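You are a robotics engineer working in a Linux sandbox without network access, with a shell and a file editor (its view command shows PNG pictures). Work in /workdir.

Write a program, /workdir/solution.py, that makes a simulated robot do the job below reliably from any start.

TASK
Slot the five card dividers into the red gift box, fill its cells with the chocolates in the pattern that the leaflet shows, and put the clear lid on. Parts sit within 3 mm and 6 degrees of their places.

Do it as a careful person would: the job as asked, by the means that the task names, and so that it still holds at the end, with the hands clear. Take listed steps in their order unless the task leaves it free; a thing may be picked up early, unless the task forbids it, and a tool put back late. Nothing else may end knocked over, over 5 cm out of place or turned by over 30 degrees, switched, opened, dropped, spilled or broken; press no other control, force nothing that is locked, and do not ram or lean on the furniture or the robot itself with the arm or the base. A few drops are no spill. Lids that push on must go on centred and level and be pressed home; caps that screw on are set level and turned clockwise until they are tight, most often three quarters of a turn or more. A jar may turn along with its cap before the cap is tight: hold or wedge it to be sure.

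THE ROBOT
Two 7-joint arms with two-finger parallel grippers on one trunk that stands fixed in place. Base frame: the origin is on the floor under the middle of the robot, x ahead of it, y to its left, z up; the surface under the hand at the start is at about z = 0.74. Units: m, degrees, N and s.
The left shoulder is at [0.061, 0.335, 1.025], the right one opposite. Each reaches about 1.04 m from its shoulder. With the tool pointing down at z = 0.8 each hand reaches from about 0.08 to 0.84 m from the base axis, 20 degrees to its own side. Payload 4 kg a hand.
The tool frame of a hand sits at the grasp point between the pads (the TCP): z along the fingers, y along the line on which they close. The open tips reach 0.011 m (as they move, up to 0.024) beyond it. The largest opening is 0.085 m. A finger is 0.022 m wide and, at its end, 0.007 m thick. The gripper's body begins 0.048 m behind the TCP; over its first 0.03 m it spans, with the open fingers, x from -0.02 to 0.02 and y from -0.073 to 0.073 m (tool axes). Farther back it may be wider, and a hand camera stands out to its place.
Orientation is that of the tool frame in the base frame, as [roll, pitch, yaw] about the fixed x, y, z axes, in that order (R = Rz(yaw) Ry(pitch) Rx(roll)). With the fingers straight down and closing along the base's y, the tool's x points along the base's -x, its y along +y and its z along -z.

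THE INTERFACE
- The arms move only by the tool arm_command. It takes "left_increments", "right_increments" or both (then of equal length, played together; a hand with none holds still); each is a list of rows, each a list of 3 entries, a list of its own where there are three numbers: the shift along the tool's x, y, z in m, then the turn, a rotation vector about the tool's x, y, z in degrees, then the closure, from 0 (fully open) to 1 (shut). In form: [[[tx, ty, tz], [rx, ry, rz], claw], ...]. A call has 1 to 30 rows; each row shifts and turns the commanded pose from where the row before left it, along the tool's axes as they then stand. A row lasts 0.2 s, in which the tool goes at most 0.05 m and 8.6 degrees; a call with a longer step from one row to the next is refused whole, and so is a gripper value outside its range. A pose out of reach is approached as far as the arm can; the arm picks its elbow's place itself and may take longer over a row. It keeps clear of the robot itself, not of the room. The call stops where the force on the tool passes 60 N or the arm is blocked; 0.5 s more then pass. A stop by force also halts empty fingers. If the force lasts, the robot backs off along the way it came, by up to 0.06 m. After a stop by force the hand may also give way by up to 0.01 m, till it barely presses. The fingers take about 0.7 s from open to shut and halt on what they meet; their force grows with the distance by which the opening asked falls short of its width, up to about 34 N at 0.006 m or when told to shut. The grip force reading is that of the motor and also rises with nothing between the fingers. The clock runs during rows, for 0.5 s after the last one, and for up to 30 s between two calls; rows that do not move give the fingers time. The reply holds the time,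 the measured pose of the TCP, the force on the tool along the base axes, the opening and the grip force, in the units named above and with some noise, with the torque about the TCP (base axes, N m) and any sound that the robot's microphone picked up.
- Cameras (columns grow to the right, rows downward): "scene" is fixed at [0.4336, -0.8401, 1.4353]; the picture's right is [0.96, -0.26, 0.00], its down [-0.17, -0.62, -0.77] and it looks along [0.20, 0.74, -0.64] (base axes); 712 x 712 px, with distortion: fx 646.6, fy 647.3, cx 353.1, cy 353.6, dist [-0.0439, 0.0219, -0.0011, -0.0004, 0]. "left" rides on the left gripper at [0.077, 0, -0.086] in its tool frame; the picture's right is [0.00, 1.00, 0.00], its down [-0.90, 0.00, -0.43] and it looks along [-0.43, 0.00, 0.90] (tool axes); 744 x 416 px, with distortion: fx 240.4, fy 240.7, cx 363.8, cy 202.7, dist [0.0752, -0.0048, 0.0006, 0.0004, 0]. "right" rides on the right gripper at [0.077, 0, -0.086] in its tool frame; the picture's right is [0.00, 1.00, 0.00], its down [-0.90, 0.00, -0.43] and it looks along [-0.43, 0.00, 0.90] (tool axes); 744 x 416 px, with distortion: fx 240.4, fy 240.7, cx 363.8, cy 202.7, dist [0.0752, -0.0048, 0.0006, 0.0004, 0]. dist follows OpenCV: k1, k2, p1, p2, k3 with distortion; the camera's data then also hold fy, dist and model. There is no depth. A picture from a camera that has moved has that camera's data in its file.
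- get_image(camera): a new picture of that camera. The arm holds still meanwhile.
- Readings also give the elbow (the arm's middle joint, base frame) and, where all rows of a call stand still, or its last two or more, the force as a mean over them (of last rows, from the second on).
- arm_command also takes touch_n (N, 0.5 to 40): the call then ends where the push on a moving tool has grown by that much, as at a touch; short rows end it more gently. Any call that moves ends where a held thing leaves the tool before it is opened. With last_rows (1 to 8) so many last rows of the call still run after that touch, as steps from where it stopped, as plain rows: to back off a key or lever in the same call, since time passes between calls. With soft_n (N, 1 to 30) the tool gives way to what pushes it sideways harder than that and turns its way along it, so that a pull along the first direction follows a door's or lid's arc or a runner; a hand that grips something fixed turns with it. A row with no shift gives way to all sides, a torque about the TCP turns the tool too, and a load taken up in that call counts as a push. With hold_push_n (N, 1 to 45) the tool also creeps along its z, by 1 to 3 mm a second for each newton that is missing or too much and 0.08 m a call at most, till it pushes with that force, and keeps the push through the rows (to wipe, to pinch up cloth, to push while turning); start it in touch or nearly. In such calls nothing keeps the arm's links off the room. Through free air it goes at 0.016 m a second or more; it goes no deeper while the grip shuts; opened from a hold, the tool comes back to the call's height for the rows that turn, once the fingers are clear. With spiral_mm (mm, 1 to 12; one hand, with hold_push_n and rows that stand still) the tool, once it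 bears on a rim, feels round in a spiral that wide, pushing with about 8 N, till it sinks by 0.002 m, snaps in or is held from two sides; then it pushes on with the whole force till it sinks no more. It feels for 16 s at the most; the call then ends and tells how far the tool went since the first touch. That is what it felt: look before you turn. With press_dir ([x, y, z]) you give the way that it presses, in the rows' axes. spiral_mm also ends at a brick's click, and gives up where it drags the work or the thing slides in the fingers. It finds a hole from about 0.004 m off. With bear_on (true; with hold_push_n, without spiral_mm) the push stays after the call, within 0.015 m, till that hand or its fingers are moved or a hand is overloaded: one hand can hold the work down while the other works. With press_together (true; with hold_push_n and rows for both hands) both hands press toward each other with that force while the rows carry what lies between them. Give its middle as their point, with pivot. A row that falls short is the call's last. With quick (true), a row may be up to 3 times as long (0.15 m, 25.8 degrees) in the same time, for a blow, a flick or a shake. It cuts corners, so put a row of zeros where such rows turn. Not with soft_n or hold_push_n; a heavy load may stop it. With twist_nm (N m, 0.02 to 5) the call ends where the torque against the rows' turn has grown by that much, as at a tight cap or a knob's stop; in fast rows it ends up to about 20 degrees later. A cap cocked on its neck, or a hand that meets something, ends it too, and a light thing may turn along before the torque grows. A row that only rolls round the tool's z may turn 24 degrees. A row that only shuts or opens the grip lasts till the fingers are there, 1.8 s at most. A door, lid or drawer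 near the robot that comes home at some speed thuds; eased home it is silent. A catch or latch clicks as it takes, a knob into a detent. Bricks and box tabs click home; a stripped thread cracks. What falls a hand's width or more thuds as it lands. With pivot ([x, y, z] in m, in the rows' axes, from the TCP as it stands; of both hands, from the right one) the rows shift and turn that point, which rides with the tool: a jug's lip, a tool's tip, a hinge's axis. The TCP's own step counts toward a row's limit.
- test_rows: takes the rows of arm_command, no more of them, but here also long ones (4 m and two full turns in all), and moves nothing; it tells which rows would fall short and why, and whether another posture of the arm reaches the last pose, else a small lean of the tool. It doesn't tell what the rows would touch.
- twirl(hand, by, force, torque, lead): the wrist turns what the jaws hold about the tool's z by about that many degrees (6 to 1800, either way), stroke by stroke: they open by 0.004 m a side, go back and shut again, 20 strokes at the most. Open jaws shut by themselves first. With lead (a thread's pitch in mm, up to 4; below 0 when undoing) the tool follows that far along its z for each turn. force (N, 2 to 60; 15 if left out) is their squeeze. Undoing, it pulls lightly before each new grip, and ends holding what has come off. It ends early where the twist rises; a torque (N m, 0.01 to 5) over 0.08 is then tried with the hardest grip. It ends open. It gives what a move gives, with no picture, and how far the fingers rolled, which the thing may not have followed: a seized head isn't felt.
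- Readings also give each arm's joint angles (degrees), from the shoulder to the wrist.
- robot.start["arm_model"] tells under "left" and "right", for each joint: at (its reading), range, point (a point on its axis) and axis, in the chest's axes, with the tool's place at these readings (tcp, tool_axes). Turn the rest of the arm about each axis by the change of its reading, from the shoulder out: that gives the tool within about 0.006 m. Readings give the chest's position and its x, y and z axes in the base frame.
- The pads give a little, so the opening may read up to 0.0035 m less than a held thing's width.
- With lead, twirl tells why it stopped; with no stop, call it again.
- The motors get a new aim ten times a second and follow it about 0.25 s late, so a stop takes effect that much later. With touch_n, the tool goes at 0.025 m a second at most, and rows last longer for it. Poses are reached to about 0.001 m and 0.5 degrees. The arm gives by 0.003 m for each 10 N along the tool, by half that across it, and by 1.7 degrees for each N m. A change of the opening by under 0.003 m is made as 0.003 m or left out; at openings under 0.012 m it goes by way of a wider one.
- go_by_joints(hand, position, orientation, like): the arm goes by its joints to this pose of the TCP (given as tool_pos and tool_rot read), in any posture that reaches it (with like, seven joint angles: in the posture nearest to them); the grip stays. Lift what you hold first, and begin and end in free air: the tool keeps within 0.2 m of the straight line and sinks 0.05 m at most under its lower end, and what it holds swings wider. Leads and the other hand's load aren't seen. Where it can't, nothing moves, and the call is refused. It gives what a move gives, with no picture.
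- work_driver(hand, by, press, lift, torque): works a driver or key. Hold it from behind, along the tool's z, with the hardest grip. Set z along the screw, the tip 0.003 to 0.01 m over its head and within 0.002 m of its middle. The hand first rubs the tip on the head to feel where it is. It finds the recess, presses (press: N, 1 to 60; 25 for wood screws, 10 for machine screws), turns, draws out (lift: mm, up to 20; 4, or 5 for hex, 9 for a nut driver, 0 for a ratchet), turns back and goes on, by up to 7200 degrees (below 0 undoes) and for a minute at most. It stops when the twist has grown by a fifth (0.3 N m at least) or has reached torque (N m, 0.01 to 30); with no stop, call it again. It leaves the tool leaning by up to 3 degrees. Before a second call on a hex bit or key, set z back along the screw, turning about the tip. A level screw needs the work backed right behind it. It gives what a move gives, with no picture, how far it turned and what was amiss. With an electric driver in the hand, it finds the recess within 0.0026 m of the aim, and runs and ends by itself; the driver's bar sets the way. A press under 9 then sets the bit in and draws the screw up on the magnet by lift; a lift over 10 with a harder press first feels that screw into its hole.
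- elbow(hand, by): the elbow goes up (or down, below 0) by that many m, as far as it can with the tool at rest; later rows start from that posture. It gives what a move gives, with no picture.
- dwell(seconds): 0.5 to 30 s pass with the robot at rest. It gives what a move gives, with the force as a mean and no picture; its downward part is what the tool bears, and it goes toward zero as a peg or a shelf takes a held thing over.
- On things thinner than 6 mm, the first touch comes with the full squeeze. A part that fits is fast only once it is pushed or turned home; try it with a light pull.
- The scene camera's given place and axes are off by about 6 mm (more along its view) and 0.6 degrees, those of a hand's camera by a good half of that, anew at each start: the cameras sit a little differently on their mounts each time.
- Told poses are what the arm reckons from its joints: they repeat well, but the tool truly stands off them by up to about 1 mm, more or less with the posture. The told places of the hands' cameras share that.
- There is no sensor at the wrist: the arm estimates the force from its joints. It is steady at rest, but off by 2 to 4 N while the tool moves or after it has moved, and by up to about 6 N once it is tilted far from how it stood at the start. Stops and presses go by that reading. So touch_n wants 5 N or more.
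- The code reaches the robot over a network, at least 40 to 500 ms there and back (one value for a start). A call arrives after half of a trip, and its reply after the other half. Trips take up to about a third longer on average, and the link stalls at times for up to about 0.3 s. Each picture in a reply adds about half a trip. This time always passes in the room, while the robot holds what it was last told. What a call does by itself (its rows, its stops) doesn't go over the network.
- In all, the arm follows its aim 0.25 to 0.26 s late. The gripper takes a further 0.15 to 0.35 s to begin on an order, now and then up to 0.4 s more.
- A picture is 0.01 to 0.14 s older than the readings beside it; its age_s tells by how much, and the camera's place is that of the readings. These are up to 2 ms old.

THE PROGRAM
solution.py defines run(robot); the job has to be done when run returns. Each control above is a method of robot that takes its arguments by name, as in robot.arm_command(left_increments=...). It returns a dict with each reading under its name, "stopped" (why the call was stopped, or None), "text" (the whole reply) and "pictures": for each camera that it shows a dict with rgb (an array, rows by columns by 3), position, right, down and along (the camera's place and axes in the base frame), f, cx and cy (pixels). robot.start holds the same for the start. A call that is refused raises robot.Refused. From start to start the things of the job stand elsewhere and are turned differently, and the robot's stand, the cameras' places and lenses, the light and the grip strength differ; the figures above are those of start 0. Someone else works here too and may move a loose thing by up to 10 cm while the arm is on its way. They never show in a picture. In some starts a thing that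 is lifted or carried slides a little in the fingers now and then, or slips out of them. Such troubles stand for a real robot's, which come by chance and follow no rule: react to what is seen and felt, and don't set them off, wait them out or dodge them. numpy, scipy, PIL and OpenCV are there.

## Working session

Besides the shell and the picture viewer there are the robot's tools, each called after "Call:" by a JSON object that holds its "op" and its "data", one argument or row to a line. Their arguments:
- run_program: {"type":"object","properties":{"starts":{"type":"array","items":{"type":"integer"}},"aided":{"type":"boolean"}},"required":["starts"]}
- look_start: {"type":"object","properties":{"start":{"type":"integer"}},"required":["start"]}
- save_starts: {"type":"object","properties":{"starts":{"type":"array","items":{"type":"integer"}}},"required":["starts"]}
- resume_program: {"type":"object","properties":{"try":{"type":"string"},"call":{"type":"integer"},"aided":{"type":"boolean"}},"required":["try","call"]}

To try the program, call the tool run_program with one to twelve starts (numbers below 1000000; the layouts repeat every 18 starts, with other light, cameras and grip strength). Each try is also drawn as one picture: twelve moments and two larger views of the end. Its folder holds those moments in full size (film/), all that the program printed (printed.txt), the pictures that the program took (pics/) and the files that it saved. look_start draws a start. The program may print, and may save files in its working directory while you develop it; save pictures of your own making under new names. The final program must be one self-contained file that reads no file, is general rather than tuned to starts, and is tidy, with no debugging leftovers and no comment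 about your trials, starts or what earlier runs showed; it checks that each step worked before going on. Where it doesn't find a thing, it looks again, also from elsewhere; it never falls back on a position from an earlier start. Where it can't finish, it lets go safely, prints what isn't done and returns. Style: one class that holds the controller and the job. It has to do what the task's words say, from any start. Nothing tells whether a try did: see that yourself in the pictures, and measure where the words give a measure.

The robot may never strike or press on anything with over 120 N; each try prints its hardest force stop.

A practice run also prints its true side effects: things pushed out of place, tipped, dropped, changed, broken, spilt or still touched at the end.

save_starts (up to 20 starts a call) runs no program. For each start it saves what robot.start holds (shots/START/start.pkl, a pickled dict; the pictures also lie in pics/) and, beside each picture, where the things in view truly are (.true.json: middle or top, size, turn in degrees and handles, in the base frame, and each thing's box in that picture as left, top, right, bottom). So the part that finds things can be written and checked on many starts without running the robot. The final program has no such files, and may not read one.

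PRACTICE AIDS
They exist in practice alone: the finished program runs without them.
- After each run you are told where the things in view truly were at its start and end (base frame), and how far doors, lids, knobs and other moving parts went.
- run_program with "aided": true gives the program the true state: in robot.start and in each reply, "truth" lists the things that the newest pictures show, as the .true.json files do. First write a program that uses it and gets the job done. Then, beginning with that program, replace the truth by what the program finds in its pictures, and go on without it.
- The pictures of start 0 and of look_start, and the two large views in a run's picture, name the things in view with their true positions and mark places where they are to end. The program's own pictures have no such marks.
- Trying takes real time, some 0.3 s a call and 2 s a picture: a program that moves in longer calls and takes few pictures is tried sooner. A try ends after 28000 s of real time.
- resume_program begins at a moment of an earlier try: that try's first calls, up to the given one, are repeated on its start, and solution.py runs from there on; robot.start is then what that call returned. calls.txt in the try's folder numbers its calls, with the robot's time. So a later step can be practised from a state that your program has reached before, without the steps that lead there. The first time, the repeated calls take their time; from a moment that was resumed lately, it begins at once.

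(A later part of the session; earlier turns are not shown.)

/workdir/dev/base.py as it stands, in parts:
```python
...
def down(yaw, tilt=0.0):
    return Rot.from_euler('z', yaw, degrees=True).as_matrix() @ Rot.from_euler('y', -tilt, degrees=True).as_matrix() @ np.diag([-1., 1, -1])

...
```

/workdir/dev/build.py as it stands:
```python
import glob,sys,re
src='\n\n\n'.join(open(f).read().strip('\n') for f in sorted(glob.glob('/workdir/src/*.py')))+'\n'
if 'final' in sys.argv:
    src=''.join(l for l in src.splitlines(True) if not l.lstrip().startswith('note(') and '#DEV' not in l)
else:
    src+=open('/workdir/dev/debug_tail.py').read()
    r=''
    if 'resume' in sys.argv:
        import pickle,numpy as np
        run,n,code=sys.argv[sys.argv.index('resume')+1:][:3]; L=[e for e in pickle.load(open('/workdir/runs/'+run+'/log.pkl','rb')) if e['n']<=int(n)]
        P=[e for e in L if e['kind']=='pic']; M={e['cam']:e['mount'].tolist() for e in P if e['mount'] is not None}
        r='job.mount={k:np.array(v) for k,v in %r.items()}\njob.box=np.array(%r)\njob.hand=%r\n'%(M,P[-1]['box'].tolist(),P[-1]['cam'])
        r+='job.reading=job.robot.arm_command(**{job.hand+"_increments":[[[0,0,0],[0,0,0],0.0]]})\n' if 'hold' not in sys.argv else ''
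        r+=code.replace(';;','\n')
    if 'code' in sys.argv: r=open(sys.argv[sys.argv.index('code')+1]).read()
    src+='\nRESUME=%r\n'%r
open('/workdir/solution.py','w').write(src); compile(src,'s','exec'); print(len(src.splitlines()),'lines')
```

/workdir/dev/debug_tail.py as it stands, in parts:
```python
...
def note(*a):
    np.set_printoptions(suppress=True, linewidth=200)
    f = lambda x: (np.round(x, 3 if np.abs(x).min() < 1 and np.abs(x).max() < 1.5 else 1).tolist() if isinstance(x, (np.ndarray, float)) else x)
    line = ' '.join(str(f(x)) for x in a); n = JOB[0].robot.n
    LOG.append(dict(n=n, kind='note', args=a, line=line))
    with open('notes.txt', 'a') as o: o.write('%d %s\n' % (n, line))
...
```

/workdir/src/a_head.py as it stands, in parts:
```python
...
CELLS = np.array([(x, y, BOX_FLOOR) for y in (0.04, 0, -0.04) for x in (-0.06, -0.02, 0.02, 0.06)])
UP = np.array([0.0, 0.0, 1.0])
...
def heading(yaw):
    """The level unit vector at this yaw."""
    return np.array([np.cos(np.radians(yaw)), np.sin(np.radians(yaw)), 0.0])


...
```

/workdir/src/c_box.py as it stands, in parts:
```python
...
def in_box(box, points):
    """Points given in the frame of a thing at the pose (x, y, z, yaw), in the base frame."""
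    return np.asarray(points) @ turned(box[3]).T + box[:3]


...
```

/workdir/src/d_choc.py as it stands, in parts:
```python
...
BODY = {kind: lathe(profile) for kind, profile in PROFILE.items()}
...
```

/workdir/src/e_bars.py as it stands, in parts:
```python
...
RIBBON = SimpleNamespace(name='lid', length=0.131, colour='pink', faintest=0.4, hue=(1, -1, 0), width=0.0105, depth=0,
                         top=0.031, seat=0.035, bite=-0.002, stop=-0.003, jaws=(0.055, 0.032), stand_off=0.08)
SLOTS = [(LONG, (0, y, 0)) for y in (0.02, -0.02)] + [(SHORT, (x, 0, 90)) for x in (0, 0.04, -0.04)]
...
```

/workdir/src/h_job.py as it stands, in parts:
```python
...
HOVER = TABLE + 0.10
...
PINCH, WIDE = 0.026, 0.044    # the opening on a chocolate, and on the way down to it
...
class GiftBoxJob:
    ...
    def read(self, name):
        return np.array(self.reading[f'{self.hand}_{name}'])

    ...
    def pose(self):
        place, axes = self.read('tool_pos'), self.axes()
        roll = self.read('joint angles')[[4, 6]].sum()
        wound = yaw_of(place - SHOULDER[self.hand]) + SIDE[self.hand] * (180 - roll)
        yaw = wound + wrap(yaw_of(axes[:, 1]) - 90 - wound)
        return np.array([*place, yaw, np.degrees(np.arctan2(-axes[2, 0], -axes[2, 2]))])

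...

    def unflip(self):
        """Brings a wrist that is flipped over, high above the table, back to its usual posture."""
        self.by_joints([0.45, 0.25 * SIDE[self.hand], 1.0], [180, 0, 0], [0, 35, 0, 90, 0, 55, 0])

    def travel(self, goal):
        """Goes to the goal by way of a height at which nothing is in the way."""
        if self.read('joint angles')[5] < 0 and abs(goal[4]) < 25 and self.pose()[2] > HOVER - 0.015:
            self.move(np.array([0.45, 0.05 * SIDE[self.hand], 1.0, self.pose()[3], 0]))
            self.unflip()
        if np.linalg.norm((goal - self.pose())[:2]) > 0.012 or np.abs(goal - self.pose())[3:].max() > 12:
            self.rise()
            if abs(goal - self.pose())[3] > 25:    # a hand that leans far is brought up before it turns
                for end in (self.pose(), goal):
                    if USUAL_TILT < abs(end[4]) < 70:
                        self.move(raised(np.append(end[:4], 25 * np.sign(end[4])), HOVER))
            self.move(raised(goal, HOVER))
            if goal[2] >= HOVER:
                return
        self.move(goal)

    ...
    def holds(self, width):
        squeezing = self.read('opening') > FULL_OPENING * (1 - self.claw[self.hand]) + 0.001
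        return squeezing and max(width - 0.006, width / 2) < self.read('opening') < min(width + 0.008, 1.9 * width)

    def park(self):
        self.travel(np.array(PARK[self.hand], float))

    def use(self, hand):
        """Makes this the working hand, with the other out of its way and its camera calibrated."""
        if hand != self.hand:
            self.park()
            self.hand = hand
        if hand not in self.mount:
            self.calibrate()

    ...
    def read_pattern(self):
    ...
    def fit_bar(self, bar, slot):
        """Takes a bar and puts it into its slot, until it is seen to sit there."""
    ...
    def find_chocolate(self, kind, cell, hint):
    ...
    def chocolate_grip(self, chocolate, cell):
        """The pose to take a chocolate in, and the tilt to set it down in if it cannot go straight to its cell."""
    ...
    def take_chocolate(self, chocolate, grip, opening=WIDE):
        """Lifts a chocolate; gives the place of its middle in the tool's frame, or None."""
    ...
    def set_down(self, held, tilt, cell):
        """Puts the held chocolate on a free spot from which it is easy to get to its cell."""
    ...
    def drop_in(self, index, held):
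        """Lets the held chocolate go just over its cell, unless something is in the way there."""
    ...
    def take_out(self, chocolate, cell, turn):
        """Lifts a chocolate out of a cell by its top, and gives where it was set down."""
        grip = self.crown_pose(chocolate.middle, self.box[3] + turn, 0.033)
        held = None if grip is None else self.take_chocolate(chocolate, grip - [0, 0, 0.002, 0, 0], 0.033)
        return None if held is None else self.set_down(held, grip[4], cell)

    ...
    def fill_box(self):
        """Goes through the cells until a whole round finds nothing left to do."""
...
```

```bash
cd /workdir; python - <<'E'
p='src/h_job.py'; s=open(p).read()
s=s.replace('''        if self.read('joint angles')[5] < 0 and abs(goal[4]) < 25 and self.pose()[2] > HOVER - 0.015:
''','''        joints = self.read('joint angles')
        twisted = abs(joints[0]) > 100 or joints[1] < -25 or joints[5] < 0
        if twisted and abs(goal[4]) < 25 and self.pose()[2] > HOVER - 0.015:
''')
s=s.replace('''    def unflip(self):
        """Brings a wrist that is flipped over, high above the table, back to its usual posture."""''','''    def untwist(self):
        """Brings a flipped wrist or a wound-up shoulder, high above the table, back to its usual posture."""''')
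s=s.replace("self.unflip()","self.untwist()")
s=s.replace("self.take_chocolate(chocolate, grip - [0, 0, 0.002, 0, 0], 0.033)","self.take_chocolate(chocolate, grip + [0, 0, 0.0005, 0, 0], 0.033)")
s=s.replace('''"""Lifts a chocolate out of a cell by its top, and gives where it was set down."""''','''"""Lifts a chocolate out of a cell, with the fingertips clear of the dividers; gives where it was set down."""''')
open(p,'w').write(s)
E
grep -n "unflip" src/*.py dev/x_*.py; sed -n 1,30p src/e_bars.py; cat dev/x_flip.py | tail -5; cat > dev/x_out.py <<'E'
# every chocolate is put in, some on their sides or upside down; then the whole job has to sort it out
rng = np.random.default_rng(int(abs(job.robot.start['left_tool_pos'][0]) * 1e6))
job.use('left')
for bar, slot in SLOTS:
    job.fit_bar(bar, slot)
job.read_pattern()
order = sorted(range(12), key=lambda i: list(BODY).index(job.leaflet.pattern[i]))
for n, index in enumerate(order):
    if n % 2: continue
    kind = job.leaflet.pattern[index]; cell = in_box(job.box, CELLS[index])
    choc = job.find_chocolate(kind, cell, None)
    flips = int(rng.integers(0, 3))
    for f in range(flips):
        choc.axis = heading(rng.uniform(0, 360)) if abs(choc.axis[2]) > 0.8 else -choc.axis
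        grip, put = job.chocolate_grip(choc, cell)
        held = job.take_chocolate(choc, grip)
        if held is None: break
        choc = job.find_chocolate(kind, cell, job.set_down(held, put, cell))
    choc.axis = UP
    grip, put = job.chocolate_grip(choc, cell)
    held = job.take_chocolate(choc, grip)
    if held is None: continue
    target = index if flips else order[(n + 5) % 12]
    job.drop_in(target, held + [*rng.uniform(-0.005, 0.005, 2), 0])
    if job.holds(PINCH): job.set_down(held, grip[4], cell)
    note('STOPPED', 'SET %s %d %d' % (kind, target, flips))
job.fill_box()
job.fit_bar(RIBBON, (0, 0, 90))
job.park()
E
python dev/build.py code dev/x_out.py
```

```text
# ---------------------------------------------------------------- dividers and the lid's ribbon

# A bar's top and seat are the heights of its top where it lies ready and where it belongs. The
# fingertips go to bite below its top, opened to the first of its jaws. The hand takes it down to
# stop above its seat: a divider falls the last bit, as a held one would wedge the others askew.
CARD = dict(colour='card', faintest=0.2, hue=(0, 1, -1), width=0.002, depth=0.016,
            top=0.024, seat=0.020, bite=0.007, stop=0.007, jaws=(0.014, 0.002), stand_off=0.06)
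LONG = SimpleNamespace(name='long divider', length=0.158, notches=(-0.04, 0, 0.04), notches_up=True, **CARD)
SHORT = SimpleNamespace(name='short divider', length=0.118, notches=(-0.02, 0.02), notches_up=False, **CARD)
RIBBON = SimpleNamespace(name='lid', length=0.131, colour='pink', faintest=0.4, hue=(1, -1, 0), width=0.0105, depth=0,
                         top=0.031, seat=0.035, bite=-0.002, stop=-0.003, jaws=(0.055, 0.032), stand_off=0.08)
SLOTS = [(LONG, (0, y, 0)) for y in (0.02, -0.02)] + [(SHORT, (x, 0, 90)) for x in (0, 0.04, -0.04)]
LID_SIZE = np.array([0.0655, 0.0855])


def rough_bars(views, bar):
    """The poses of the long, narrow patches of this bar's colour and length, the likeliest first."""
    found = []
    for view in views:
        plan = plan_of([view], bar.colour, TABLE + bar.top - bar.depth / 3)[0]
        patches = cv2.morphologyEx(np.uint8(plan > bar.faintest), cv2.MORPH_CLOSE, np.ones((4, 4)))
        _, labels, stats, _ = cv2.connectedComponentsWithStats(patches)
        for label in 1 + np.flatnonzero(stats[1:, cv2.CC_STAT_AREA] > 50):
            places = PLAN[labels == label]
            axes = np.linalg.svd(places - places.mean(0), full_matrices=False)[2]
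            spread = places @ axes.T
            length, width = np.ptp(spread, axis=0)
            if abs(length - bar.length) < 0.018 and width < 0.02 + 3 * bar.width:
                middle = [(spread[:, 0].min() + spread[:, 0].max()) / 2, spread[:, 1].mean()] @ axes
                pose = np.array([*middle, TABLE + bar.top, yaw_of(axes[0])])
    except Exception as e:
        note('OOPS', traceback.format_exc()[-300:]); job.let_go()
for index in range(12):
    c, content = job.look_into(index); kind = job.leaflet.pattern[index]; t = true_at(kind, c)
    note('incell', kind, index, t and np.array(t['centre']), t and t['tilt'])
1743 lines
```

Call:
{"op": "run_program", "data": {
  "starts": [144,145,147,149],
  "aided": true
}}

```text
start 144: the program ran to its end; ended at 3172 s after 2117 calls; force stops 0; side effects: none; picture: runs/040_start144/film.png
truly, at the start (base frame, m): red gift box middle [0.578, 0.036, 0.751], turned 180.0 degrees; long card divider middle [0.621, 0.327, 0.756], turned -98.0 degrees; long card divider middle [0.558, 0.335, 0.756], turned -98.0 degrees; short card divider middle [0.494, 0.344, 0.756], turned -98.0 degrees; short card divider middle [0.526, 0.34, 0.756], turned -98.0 degrees; short card divider middle [0.589, 0.331, 0.756], turned -98.0 degrees; dark chocolate middle [0.464, -0.36, 0.752], turned 159.0 degrees; dark chocolate middle [0.599, -0.319, 0.764], turned 15.0 degrees; dark chocolate middle [0.741, -0.057, 0.752], turned 70.0 degrees; dark chocolate middle [0.636, -0.22, 0.764], turned 30.0 degrees; raspberry chocolate middle [0.659, -0.368, 0.751], turned -161.0 degrees; raspberry chocolate middle [0.739, -0.319, 0.751], turned -47.0 degrees; raspberry chocolate middle [0.602, -0.398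, 0.751], turned 58.0 degrees; raspberry chocolate middle [0.521, -0.313, 0.763], turned -77.0 degrees; white truffle middle [0.759, -0.172, 0.752], turned -136.0 degrees; white truffle middle [0.537, -0.409, 0.752], turned -176.0 degrees
truly, at the end (base frame, m): red gift box middle [0.569, 0.033, 0.751], turned -179.0 degrees; long card divider middle [0.569, 0.053, 0.752], turned -179.0 degrees; long card divider middle [0.57, 0.013, 0.752], turned -179.0 degrees; short card divider middle [0.528, 0.032, 0.752], turned -89.0 degrees; short card divider middle [0.61, 0.034, 0.752], turned -88.0 degrees; short card divider middle [0.569, 0.033, 0.752], turned -89.0 degrees; dark chocolate middle [0.508, 0.072, 0.756], turned 2.0 degrees; dark chocolate middle [0.589, 0.034, 0.756], turned -59.0 degrees; dark chocolate middle [0.548, 0.033, 0.756], turned 60.0 degrees; dark chocolate middle [0.419, -0.011, 0.753], turned 144.0 degrees; raspberry chocolate middle [0.628, 0.034, 0.755], turned 152.0 degrees; raspberry chocolate middle [0.59, -0.007, 0.755], turned -24.0 degrees; raspberry chocolate middle [0.508, 0.033, 0.755], turned 58.0 degrees; raspberry chocolate middle [0.548, 0.072, 0.755], turned -149.0 degrees; white truffle middle [0.629, -0.011, 0.756], turned -90.0 degrees; white truffle middle [0.588, 0.074, 0.756], turned -178.0 degrees
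FAILED RuntimeError('no more white chocolates were found')

start 145: the program ran to its end; ended at 3602 s after 2647 calls; force stops 0; side effects: none; picture: runs/040_start145/film.png
truly, at the start (base frame, m): red gift box middle [0.614, 0.083, 0.751], turned 51.0 degrees; long card divider middle [0.801, 0.337, 0.756], turned -108.0 degrees; long card divider middle [0.74, 0.357, 0.756], turned -108.0 degrees; short card divider middle [0.679, 0.377, 0.756], turned -108.0 degrees; short card divider middle [0.71, 0.367, 0.756], turned -108.0 degrees; short card divider middle [0.77, 0.347, 0.756], turned -108.0 degrees; dark chocolate middle [0.61, -0.15, 0.764], turned -55.0 degrees; dark chocolate middle [0.728, -0.352, 0.752], turned 116.0 degrees; dark chocolate middle [0.54, -0.242, 0.752], turned 12.0 degrees; dark chocolate middle [0.764, 0.0, 0.752], turned -151.0 degrees; raspberry chocolate middle [0.533, -0.178, 0.751], turned 125.0 degrees; raspberry chocolate middle [0.786, -0.174, 0.751], turned 44.0 degrees; raspberry chocolate middle [0.677, -0.142, 0.763], turned -47.0 degrees; raspberry chocolate middle [0.784, -0.09, 0.751], turned -169.0 degrees; white truffle middle [0.677, -0.353, 0.753], turned -117.0 degrees; white truffle middle [0.599, -0.231, 0.764], turned -78.0 degrees
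truly, at the end (base frame, m): red gift box middle [0.612, 0.065, 0.751], turned 51.0 degrees; long card divider middle [0.621, 0.11, 0.764], turned -127.0 degrees; long card divider middle [0.583, 0.143, 0.745], turned -129.0 degrees; short card divider middle [0.606, 0.123, 0.763], turned -39.0 degrees; short card divider middle [0.629, 0.154, 0.77], turned -36.0 degrees; short card divider middle [0.581, 0.091, 0.763], turned -37.0 degrees; dark chocolate middle [0.627, 0.083, 0.756], turned -42.0 degrees; dark chocolate middle [0.595, 0.047, 0.756], turned 110.0 degrees; dark chocolate middle [0.603, -0.012, 0.756], turned 53.0 degrees; dark chocolate middle [0.542, 0.044, 0.756], turned -155.0 degrees; raspberry chocolate middle [0.575, 0.018, 0.755], turned 42.0 degrees; raspberry chocolate middle [0.569, 0.078, 0.755], turned 87.0 degrees; white truffle middle [0.597, 0.11, 0.756], turned 109.0 degrees; white truffle middle [0.632, 0.026, 0.756], turned -34.0 degrees; gold praline middle [0.62, 0.138, 0.756], turned -89.0 degrees; clear lid middle [0.861, 0.12, 0.766], turned 175.0 degrees
FAILED RuntimeError('too many attempts came to nothing')

start 147: the program ran to its end; ended at 2657 s after 1895 calls; force stops 0; side effects: none; picture: runs/040_start147/film.png
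truly, at the start (base frame, m): red gift box middle [0.625, 0.086, 0.751], turned -91.0 degrees; long card divider middle [0.608, 0.35, 0.756], turned -93.0 degrees; long card divider middle [0.544, 0.354, 0.756], turned -93.0 degrees; short card divider middle [0.48, 0.358, 0.756], turned -93.0 degrees; short card divider middle [0.512, 0.356, 0.756], turned -93.0 degrees; short card divider middle [0.576, 0.352, 0.756], turned -93.0 degrees; dark chocolate middle [0.531, -0.323, 0.752], turned 61.0 degrees; dark chocolate middle [0.549, -0.11, 0.752], turned 143.0 degrees; dark chocolate middle [0.614, 0.209, 0.752], turned 6.0 degrees; dark chocolate middle [0.787, -0.159, 0.752], turned 14.0 degrees; raspberry chocolate middle [0.506, 0.062, 0.751], turned 128.0 degrees; raspberry chocolate middle [0.578, -0.052, 0.763], turned 55.0 degrees; raspberry chocolate middle [0.746, -0.258, 0.763], turned 82.0 degrees; raspberry chocolate middle [0.534, -0.234, 0.751], turned 92.0 degrees; white truffle middle [0.807, -0.041, 0.752], turned -107.0 degrees; white truffle middle [0.713, -0.092, 0.764], turned -85.0 degrees
truly, at the end (base frame, m): red gift box middle [0.625, 0.087, 0.751], turned -91.0 degrees; long card divider middle [0.605, 0.087, 0.752], turned -91.0 degrees; long card divider middle [0.645, 0.087, 0.752], turned -91.0 degrees; short card divider middle [0.626, 0.127, 0.752], turned -178.0 degrees; short card divider middle [0.624, 0.047, 0.752], turned -179.0 degrees; short card divider middle [0.625, 0.087, 0.752], turned 180.0 degrees; dark chocolate middle [0.583, 0.028, 0.756], turned -62.0 degrees; dark chocolate middle [0.666, 0.146, 0.756], turned -71.0 degrees; dark chocolate middle [0.626, 0.108, 0.756], turned -8.0 degrees; dark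 chocolate middle [0.624, 0.068, 0.756], turned 50.0 degrees; raspberry chocolate middle [0.585, 0.068, 0.755], turned 117.0 degrees; raspberry chocolate middle [0.665, 0.106, 0.755], turned -179.0 degrees; raspberry chocolate middle [0.622, 0.027, 0.755], turned 137.0 degrees; raspberry chocolate middle [0.625, 0.146, 0.755], turned -62.0 degrees; white truffle middle [0.664, 0.067, 0.756], turned -89.0 degrees; white truffle middle [0.585, 0.106, 0.756], turned -60.0 degrees
FAILED RuntimeError('the chocolates would not stay in their places')

start 149: the program ran to its end; ended at 1986 s after 1442 calls; force stops 0; side effects: none; picture: runs/040_start149/film.png
truly, at the start (base frame, m): red gift box middle [0.508, 0.084, 0.751], turned 135.0 degrees; long card divider middle [0.786, 0.298, 0.756], turned -57.0 degrees; long card divider middle [0.732, 0.264, 0.756], turned -57.0 degrees; short card divider middle [0.678, 0.229, 0.756], turned -57.0 degrees; short card divider middle [0.705, 0.247, 0.756], turned -57.0 degrees; short card divider middle [0.759, 0.281, 0.756], turned -57.0 degrees; dark chocolate middle [0.659, -0.17, 0.764], turned 141.0 degrees; dark chocolate middle [0.486, -0.199, 0.752], turned 105.0 degrees; dark chocolate middle [0.575, -0.177, 0.764], turned -92.0 degrees; dark chocolate middle [0.709, -0.447, 0.752], turned 5.0 degrees; raspberry chocolate middle [0.543, -0.308, 0.751], turned 64.0 degrees; raspberry chocolate middle [0.795, -0.436, 0.751], turned 159.0 degrees; raspberry chocolate middle [0.816, -0.163, 0.751], turned 112.0 degrees; raspberry chocolate middle [0.722, -0.349, 0.763], turned 108.0 degrees; white truffle middle [0.804, -0.292, 0.752], turned -124.0 degrees; white truffle middle [0.794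, -0.384, 0.752], turned -146.0 degrees
truly, at the end (base frame, m): red gift box middle [0.508, 0.083, 0.751], turned 135.0 degrees; long card divider middle [0.522, 0.097, 0.752], turned -45.0 degrees; long card divider middle [0.493, 0.069, 0.752], turned -45.0 degrees; short card divider middle [0.507, 0.084, 0.752], turned -136.0 degrees; short card divider middle [0.478, 0.112, 0.752], turned -136.0 degrees; short card divider middle [0.536, 0.054, 0.752], turned -137.0 degrees; dark chocolate middle [0.522, 0.013, 0.756], turned 104.0 degrees; dark chocolate middle [0.493, 0.097, 0.756], turned 68.0 degrees; dark chocolate middle [0.492, 0.154, 0.756], turned 134.0 degrees; dark chocolate middle [0.52, 0.069, 0.756], turned 7.0 degrees; raspberry chocolate middle [0.493, 0.042, 0.755], turned 46.0 degrees; raspberry chocolate middle [0.465, 0.125, 0.755], turned 145.0 degrees; raspberry chocolate middle [0.55, 0.041, 0.755], turned 108.0 degrees; raspberry chocolate middle [0.521, 0.125, 0.755], turned -135.0 degrees; white truffle middle [0.464, 0.069, 0.756], turned 168.0 degrees; white truffle middle [0.551, 0.097, 0.756], turned -175.0 degrees
```

```bash
cd /workdir/dev; LIM=1700 python rep3.py 040 | sed 's/\(ex[dpwg]([-0-9.]*,no) \)\{2,\}/NO* /g'
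```

```text
== 040_start144
stage exd(0.0,ok) 
203 SET dark 0 1[-65,41,101] stage touch3 exd(-0.3,ok) stage exd(-1.0,ok) 
279 SET dark 6 2[17,4,99] stage exg(0.0,ok) stage exg(-1.0,ok) 
349 SET gold 3 2[55,40,99] stage exp(0.0,ok) 
397 SET pink 1 1[-24,41,100] stage exp(0.0,ok) 
442 SET pink 7 1[59,1,100] 
469 SET white 11 0[60,-43,100] 472:c0d=d~7 482:c0d=d~6 
488 SLIP[-67,44,88] 492:c0d=d~5 
497 SLIP[-66,41,49] 502:c0d=d~6 
510 SLIP[-69,42,89] 513:c0d=d~6 
520 SLIP[-66,39,86] 524:c0d=d~6 
533 SLIP[-68,41,77] 537:c0d=d~5 
543 SLIP[-65,39,89] 546:c0d=d~3 stage 565:c0d=- exd(-0.2,ok) stage 646:c6d=N~ stage 664:c6d=- exd(-1.0,ok) stage exd(-0.4,ok) stage touch4 736:c11d=w5 748:c11d=w5 759:c11d=w5 769:c11d=w5 782:c11d=w5 795:c11d=w5 805:c11d=w5 815:c11d=w5 827:c11d=w5 840:c11d=w5 852:c11d=w4 864:c11d=w5 875:c3g=g~6 stage 898:c3g=- exg(-1.0,ok) stage exg(0.0,ok) stage 984:c3g=g3 996:c3g=g3 exg(0.0,ok) stage 1063:c1p=p~3 G30 stage 1082:c1p=- exp(0.0,ok) stage 1166:c4p=p3 1180:c7p=p~5 stage 1198:c7p=- exp(0.0,ok) stage exw(-1.0,ok) touch9 stage touch3 NO* exw(0.6,ok) exw(-0.9,no) exw(0.2,ok) touch5 exw(-0.8,no) exw(0.7,ok) NO* NOTFOUND 1530:c11d=w5 1542:c11d=w5 1553:c11d=w4 1563:c11d=w4 1573:c11d=w4 1583:c11d=w4 1595:c11d=w4 1607:c11d=w4 1620:c11d=w5 1631:c11d=w4 1642:c11d=w4 1652:c11d=w5 1676:c9w=- NO* NOTFOUND 1728:c11d=w5 1738:c11d=w5 1748:c11d=w6 1758:c11d=w7 1769:c11d=w6 1779:c11d=w6 1789:c11d=w6  ... o) NO* NOTFOUND 
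2117 FAILED RuntimeError: no more white chocolates were found
== 040_start145

171 SET dark 8 0[-63,-38,99] stage exd(0.0,ok) 
219 SET dark 6 1[18,1,100] 
240 SET gold 10 0[21,-41,100] stage exp(0.0,ok) stage exp(-1.0,ok) 
317 SET pink 1 2[-17,44,99] stage touch4 exp(0.0,ok) 
366 SET pink 7 1[64,3,99] stage 
392 SET white 11 0[-145,13,100] 451:c6d=d~4 stage 468:c6d=- exd(-0.3,ok) stage stage stage NO* NOTFOUND 624:c8g=d6 635:c8g=d7 646:c8g=d6 656:c8g=d7 667:c8g=d6 677:c8g=d7 690:c8g=d6 702:c8g=d7 712:c8g=d6 723:c8g=d7 733:c8g=d6 743:c8g=d6 753:c1p=p~5 stage 772:c1p=- exp(-1.0,ok) stage stage stage touch3 exp(0.0,ok) stage stage 903:c7p=p~4 stage 921:c7p=- exp(0.1,ok) stage stage stage stage 995:c10p=g3 1006:c10p=g3 1017:c10p=g3 1027:c10p=g4 1037:c10p=g3 1049:c10p=g4 1059:c10p=g4 G21 1071:c10p=g4 1081:c10p=g4 1091:c10p=g4 1101:c10p=g4 1114:c10p=g5 1125:c2w=N~ 1135:c2w=- exw(-0.6,ok) stage 1225:c11d=- NOTFOUND 1249:c8g=d6 1260:c8g=d7 1273:c8g=d6 1285:c8g=d7 1298:c8g=d6 1308:c8g=d7 1318:c8g=d7 1329:c8g=d7 1339:c8g=d6 1349:c8g=d7 1359:c8g=d6 1371:c8g=d7 1387:c10p=g5 1398:c10p=g5 1408:c10p=g4 1418:c10p=g4 1428:c10p=g4 1441:c10p=g5 1451:c10p=g6 1461:c10p=g6 1471:c10p=g7 1481:c10p=g6 1491:c10p=g6 1501:c10p=g6 touch11 G32 1521:c11d=- NOTFOUND 1543:c3g=g~ 1568:c3g=g4 1579:c3g=g5 1591:c3g=g5 1603:c3g=g5 1614:c3g=g5 1627:c3g=g5 1642:c3g=g5 1657:c8g=d6 1669:c8g=d7 1680:c8g=d6 1690:c8g=d6 1700:c8g=d6 1711:c8g=d6 1721:c8g=d6 1731:c8g=d6 1741:c8g=d6 1752:c8g=d6 1763:c8g=d6 1776:c8g=d6 1786:c1p=p4 1805:c7p=p5 1818:c7p=p5 1829:c7p=p5 1842:c7p=p5 1854:c7p=p5 1865:c7p=p5 1875:c7p=p5 1889:c7p=p5 1 ... 614:c1p=p5 2625:c1p=p5 2638:c1p=g13 G20 
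2647 FAILED RuntimeError: too many attempts came to nothing
== 040_start147
stage exd(0.0,ok) stage exd(-1.0,ok) 
216 SET dark 0 2[-60,43,101] 
236 SET dark 4 0[-60,2,101] stage exg(0.0,ok) 
291 SET gold 3 1[58,44,99] stage exp(0.0,ok) stage touch5 
342 SET pink 1 1[-82,135,100] stage exp(0.1,ok) stage stage exp(-1.0,ok) 
420 SET pink 7 2[57,4,100] stage stage stage 
447 SET white 11 0[39,136,100] 450:c0d=N~ stage stage stage 474:c0d=- exd(-1.0,ok) stage stage exd(0.0,ok) stage stage NO* NOTFOUND 747:c3g=g~3 
753 SLIP[60,42,86] 757:c3g=g~3 769:c3g=g~ 781:c3g=g~5 
787 SLIP[55,39,88] 791:c3g=g~6 801:c3g=g~6 814:c3g=g~6 824:c3g=g~6 836:c3g=g~6 846:c3g=g~7 857:c3g=g~7 867:c3g=g~7 exp(0.0,ok) stage 964:c4p=d 974:c4p=d 
981 SLIP[-130,84,123] 986:c4p=- exp(0.0,no) 1015:c4p=p3 1028:c7p=p~ stage 1047:c7p=- exp(-1.0,ok) stage exp(0.0,ok) stage exp(0.0,no) exp(-0.5,ok) exp(-0.9,ok) NO* exp(-0.9,ok) NO* exp(-0.1,ok) stage 1334:c11d=- exd(-0.7,ok) touch12 G44 exd(-0.7,ok) touch6 stage touch3 exd(-0.7,ok) stage touch4 1435:c3g=g~7 1445:c3g=g~7 1455:c3g=g~8 1465:c3g=g~8 1475:c3g=g~8 
1480 SLIP[54,36,47] 1485:c3g=g~6 1495:c3g=g~6 1506:c3g=g~5 1519:c3g=g~6 1529:c3g=g~6 1542:c3g=g~8 1553:c3g=g~8 1569:c7p=p5 1596:c3g=g~5 1609:c3g=g~5 1621:c3g=g~5 1633:c3g=g~5 1643:c3g=g~5 1653:c3g=g~5 1664:c3g=g~5 1674:c3g=g~5 1685:c3g=g~5 1698:c3g=g~5 1711:c3g=g~5 1721:c3g=g~5 1756:c3g=g~5 1766:c3g=g~6 1777:c3g=g~6 1787:c3g=g~6 18 ... 6 1862:c3g=g~6 1872:c3g=g~5 
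1895 FAILED RuntimeError: the chocolates would not stay in their places
== 040_start149
stage exd(0.0,ok) 
219 SET dark 0 1[-55,41,100] 
233 SLIP[-71,15,101] 
238 SET dark 4 0[-60,0,72] stage exg(0.0,ok) stage exg(-1.0,ok) 
310 SET gold 3 2[60,46,100] stage touch4 exp(0.0,ok) stage exp(-1.0,ok) 
376 SET pink 1 2[-23,40,97] stage touch4 exp(-0.1,ok) stage exp(-1.0,ok) 
456 SET pink 7 2[60,-3,100] stage exw(-0.1,ok) stage exw(-1.0,ok) 
540 SET white 2 2[23,37,100] 543:c0d=d~3 
550 SLIP[-57,42,86] 554:c0d=d~ 
560 SLIP[-60,42,87] 564:c0d=d~ 
571 SLIP[-58,123,132] 576:c0d=- NO* exd(0.0,ok) stage 768:c3g=g~7 780:c3g=g~7 stage 802:c3g=- exg(-1.0,ok) stage exg(-0.1,ok) stage 911:c1p=p~ stage 932:c1p=- exp(-1.0,ok) stage exp(0.0,ok) stage 1042:c4p=p3 1054:c7p=p~4 stage 
1069 SLIP[142,-17,54] 1075:c7p=- exp(0.0,no) 1106:c7p=p3 1120:c7p=p3 NO* exp(0.0,ok) stage 1256:c2w=d~5 stage 1279:c2w=- exw(-1.0,ok) stage exw(-0.1,ok) stage ly31 ly31 lid[-2,0,0,0,2]
```

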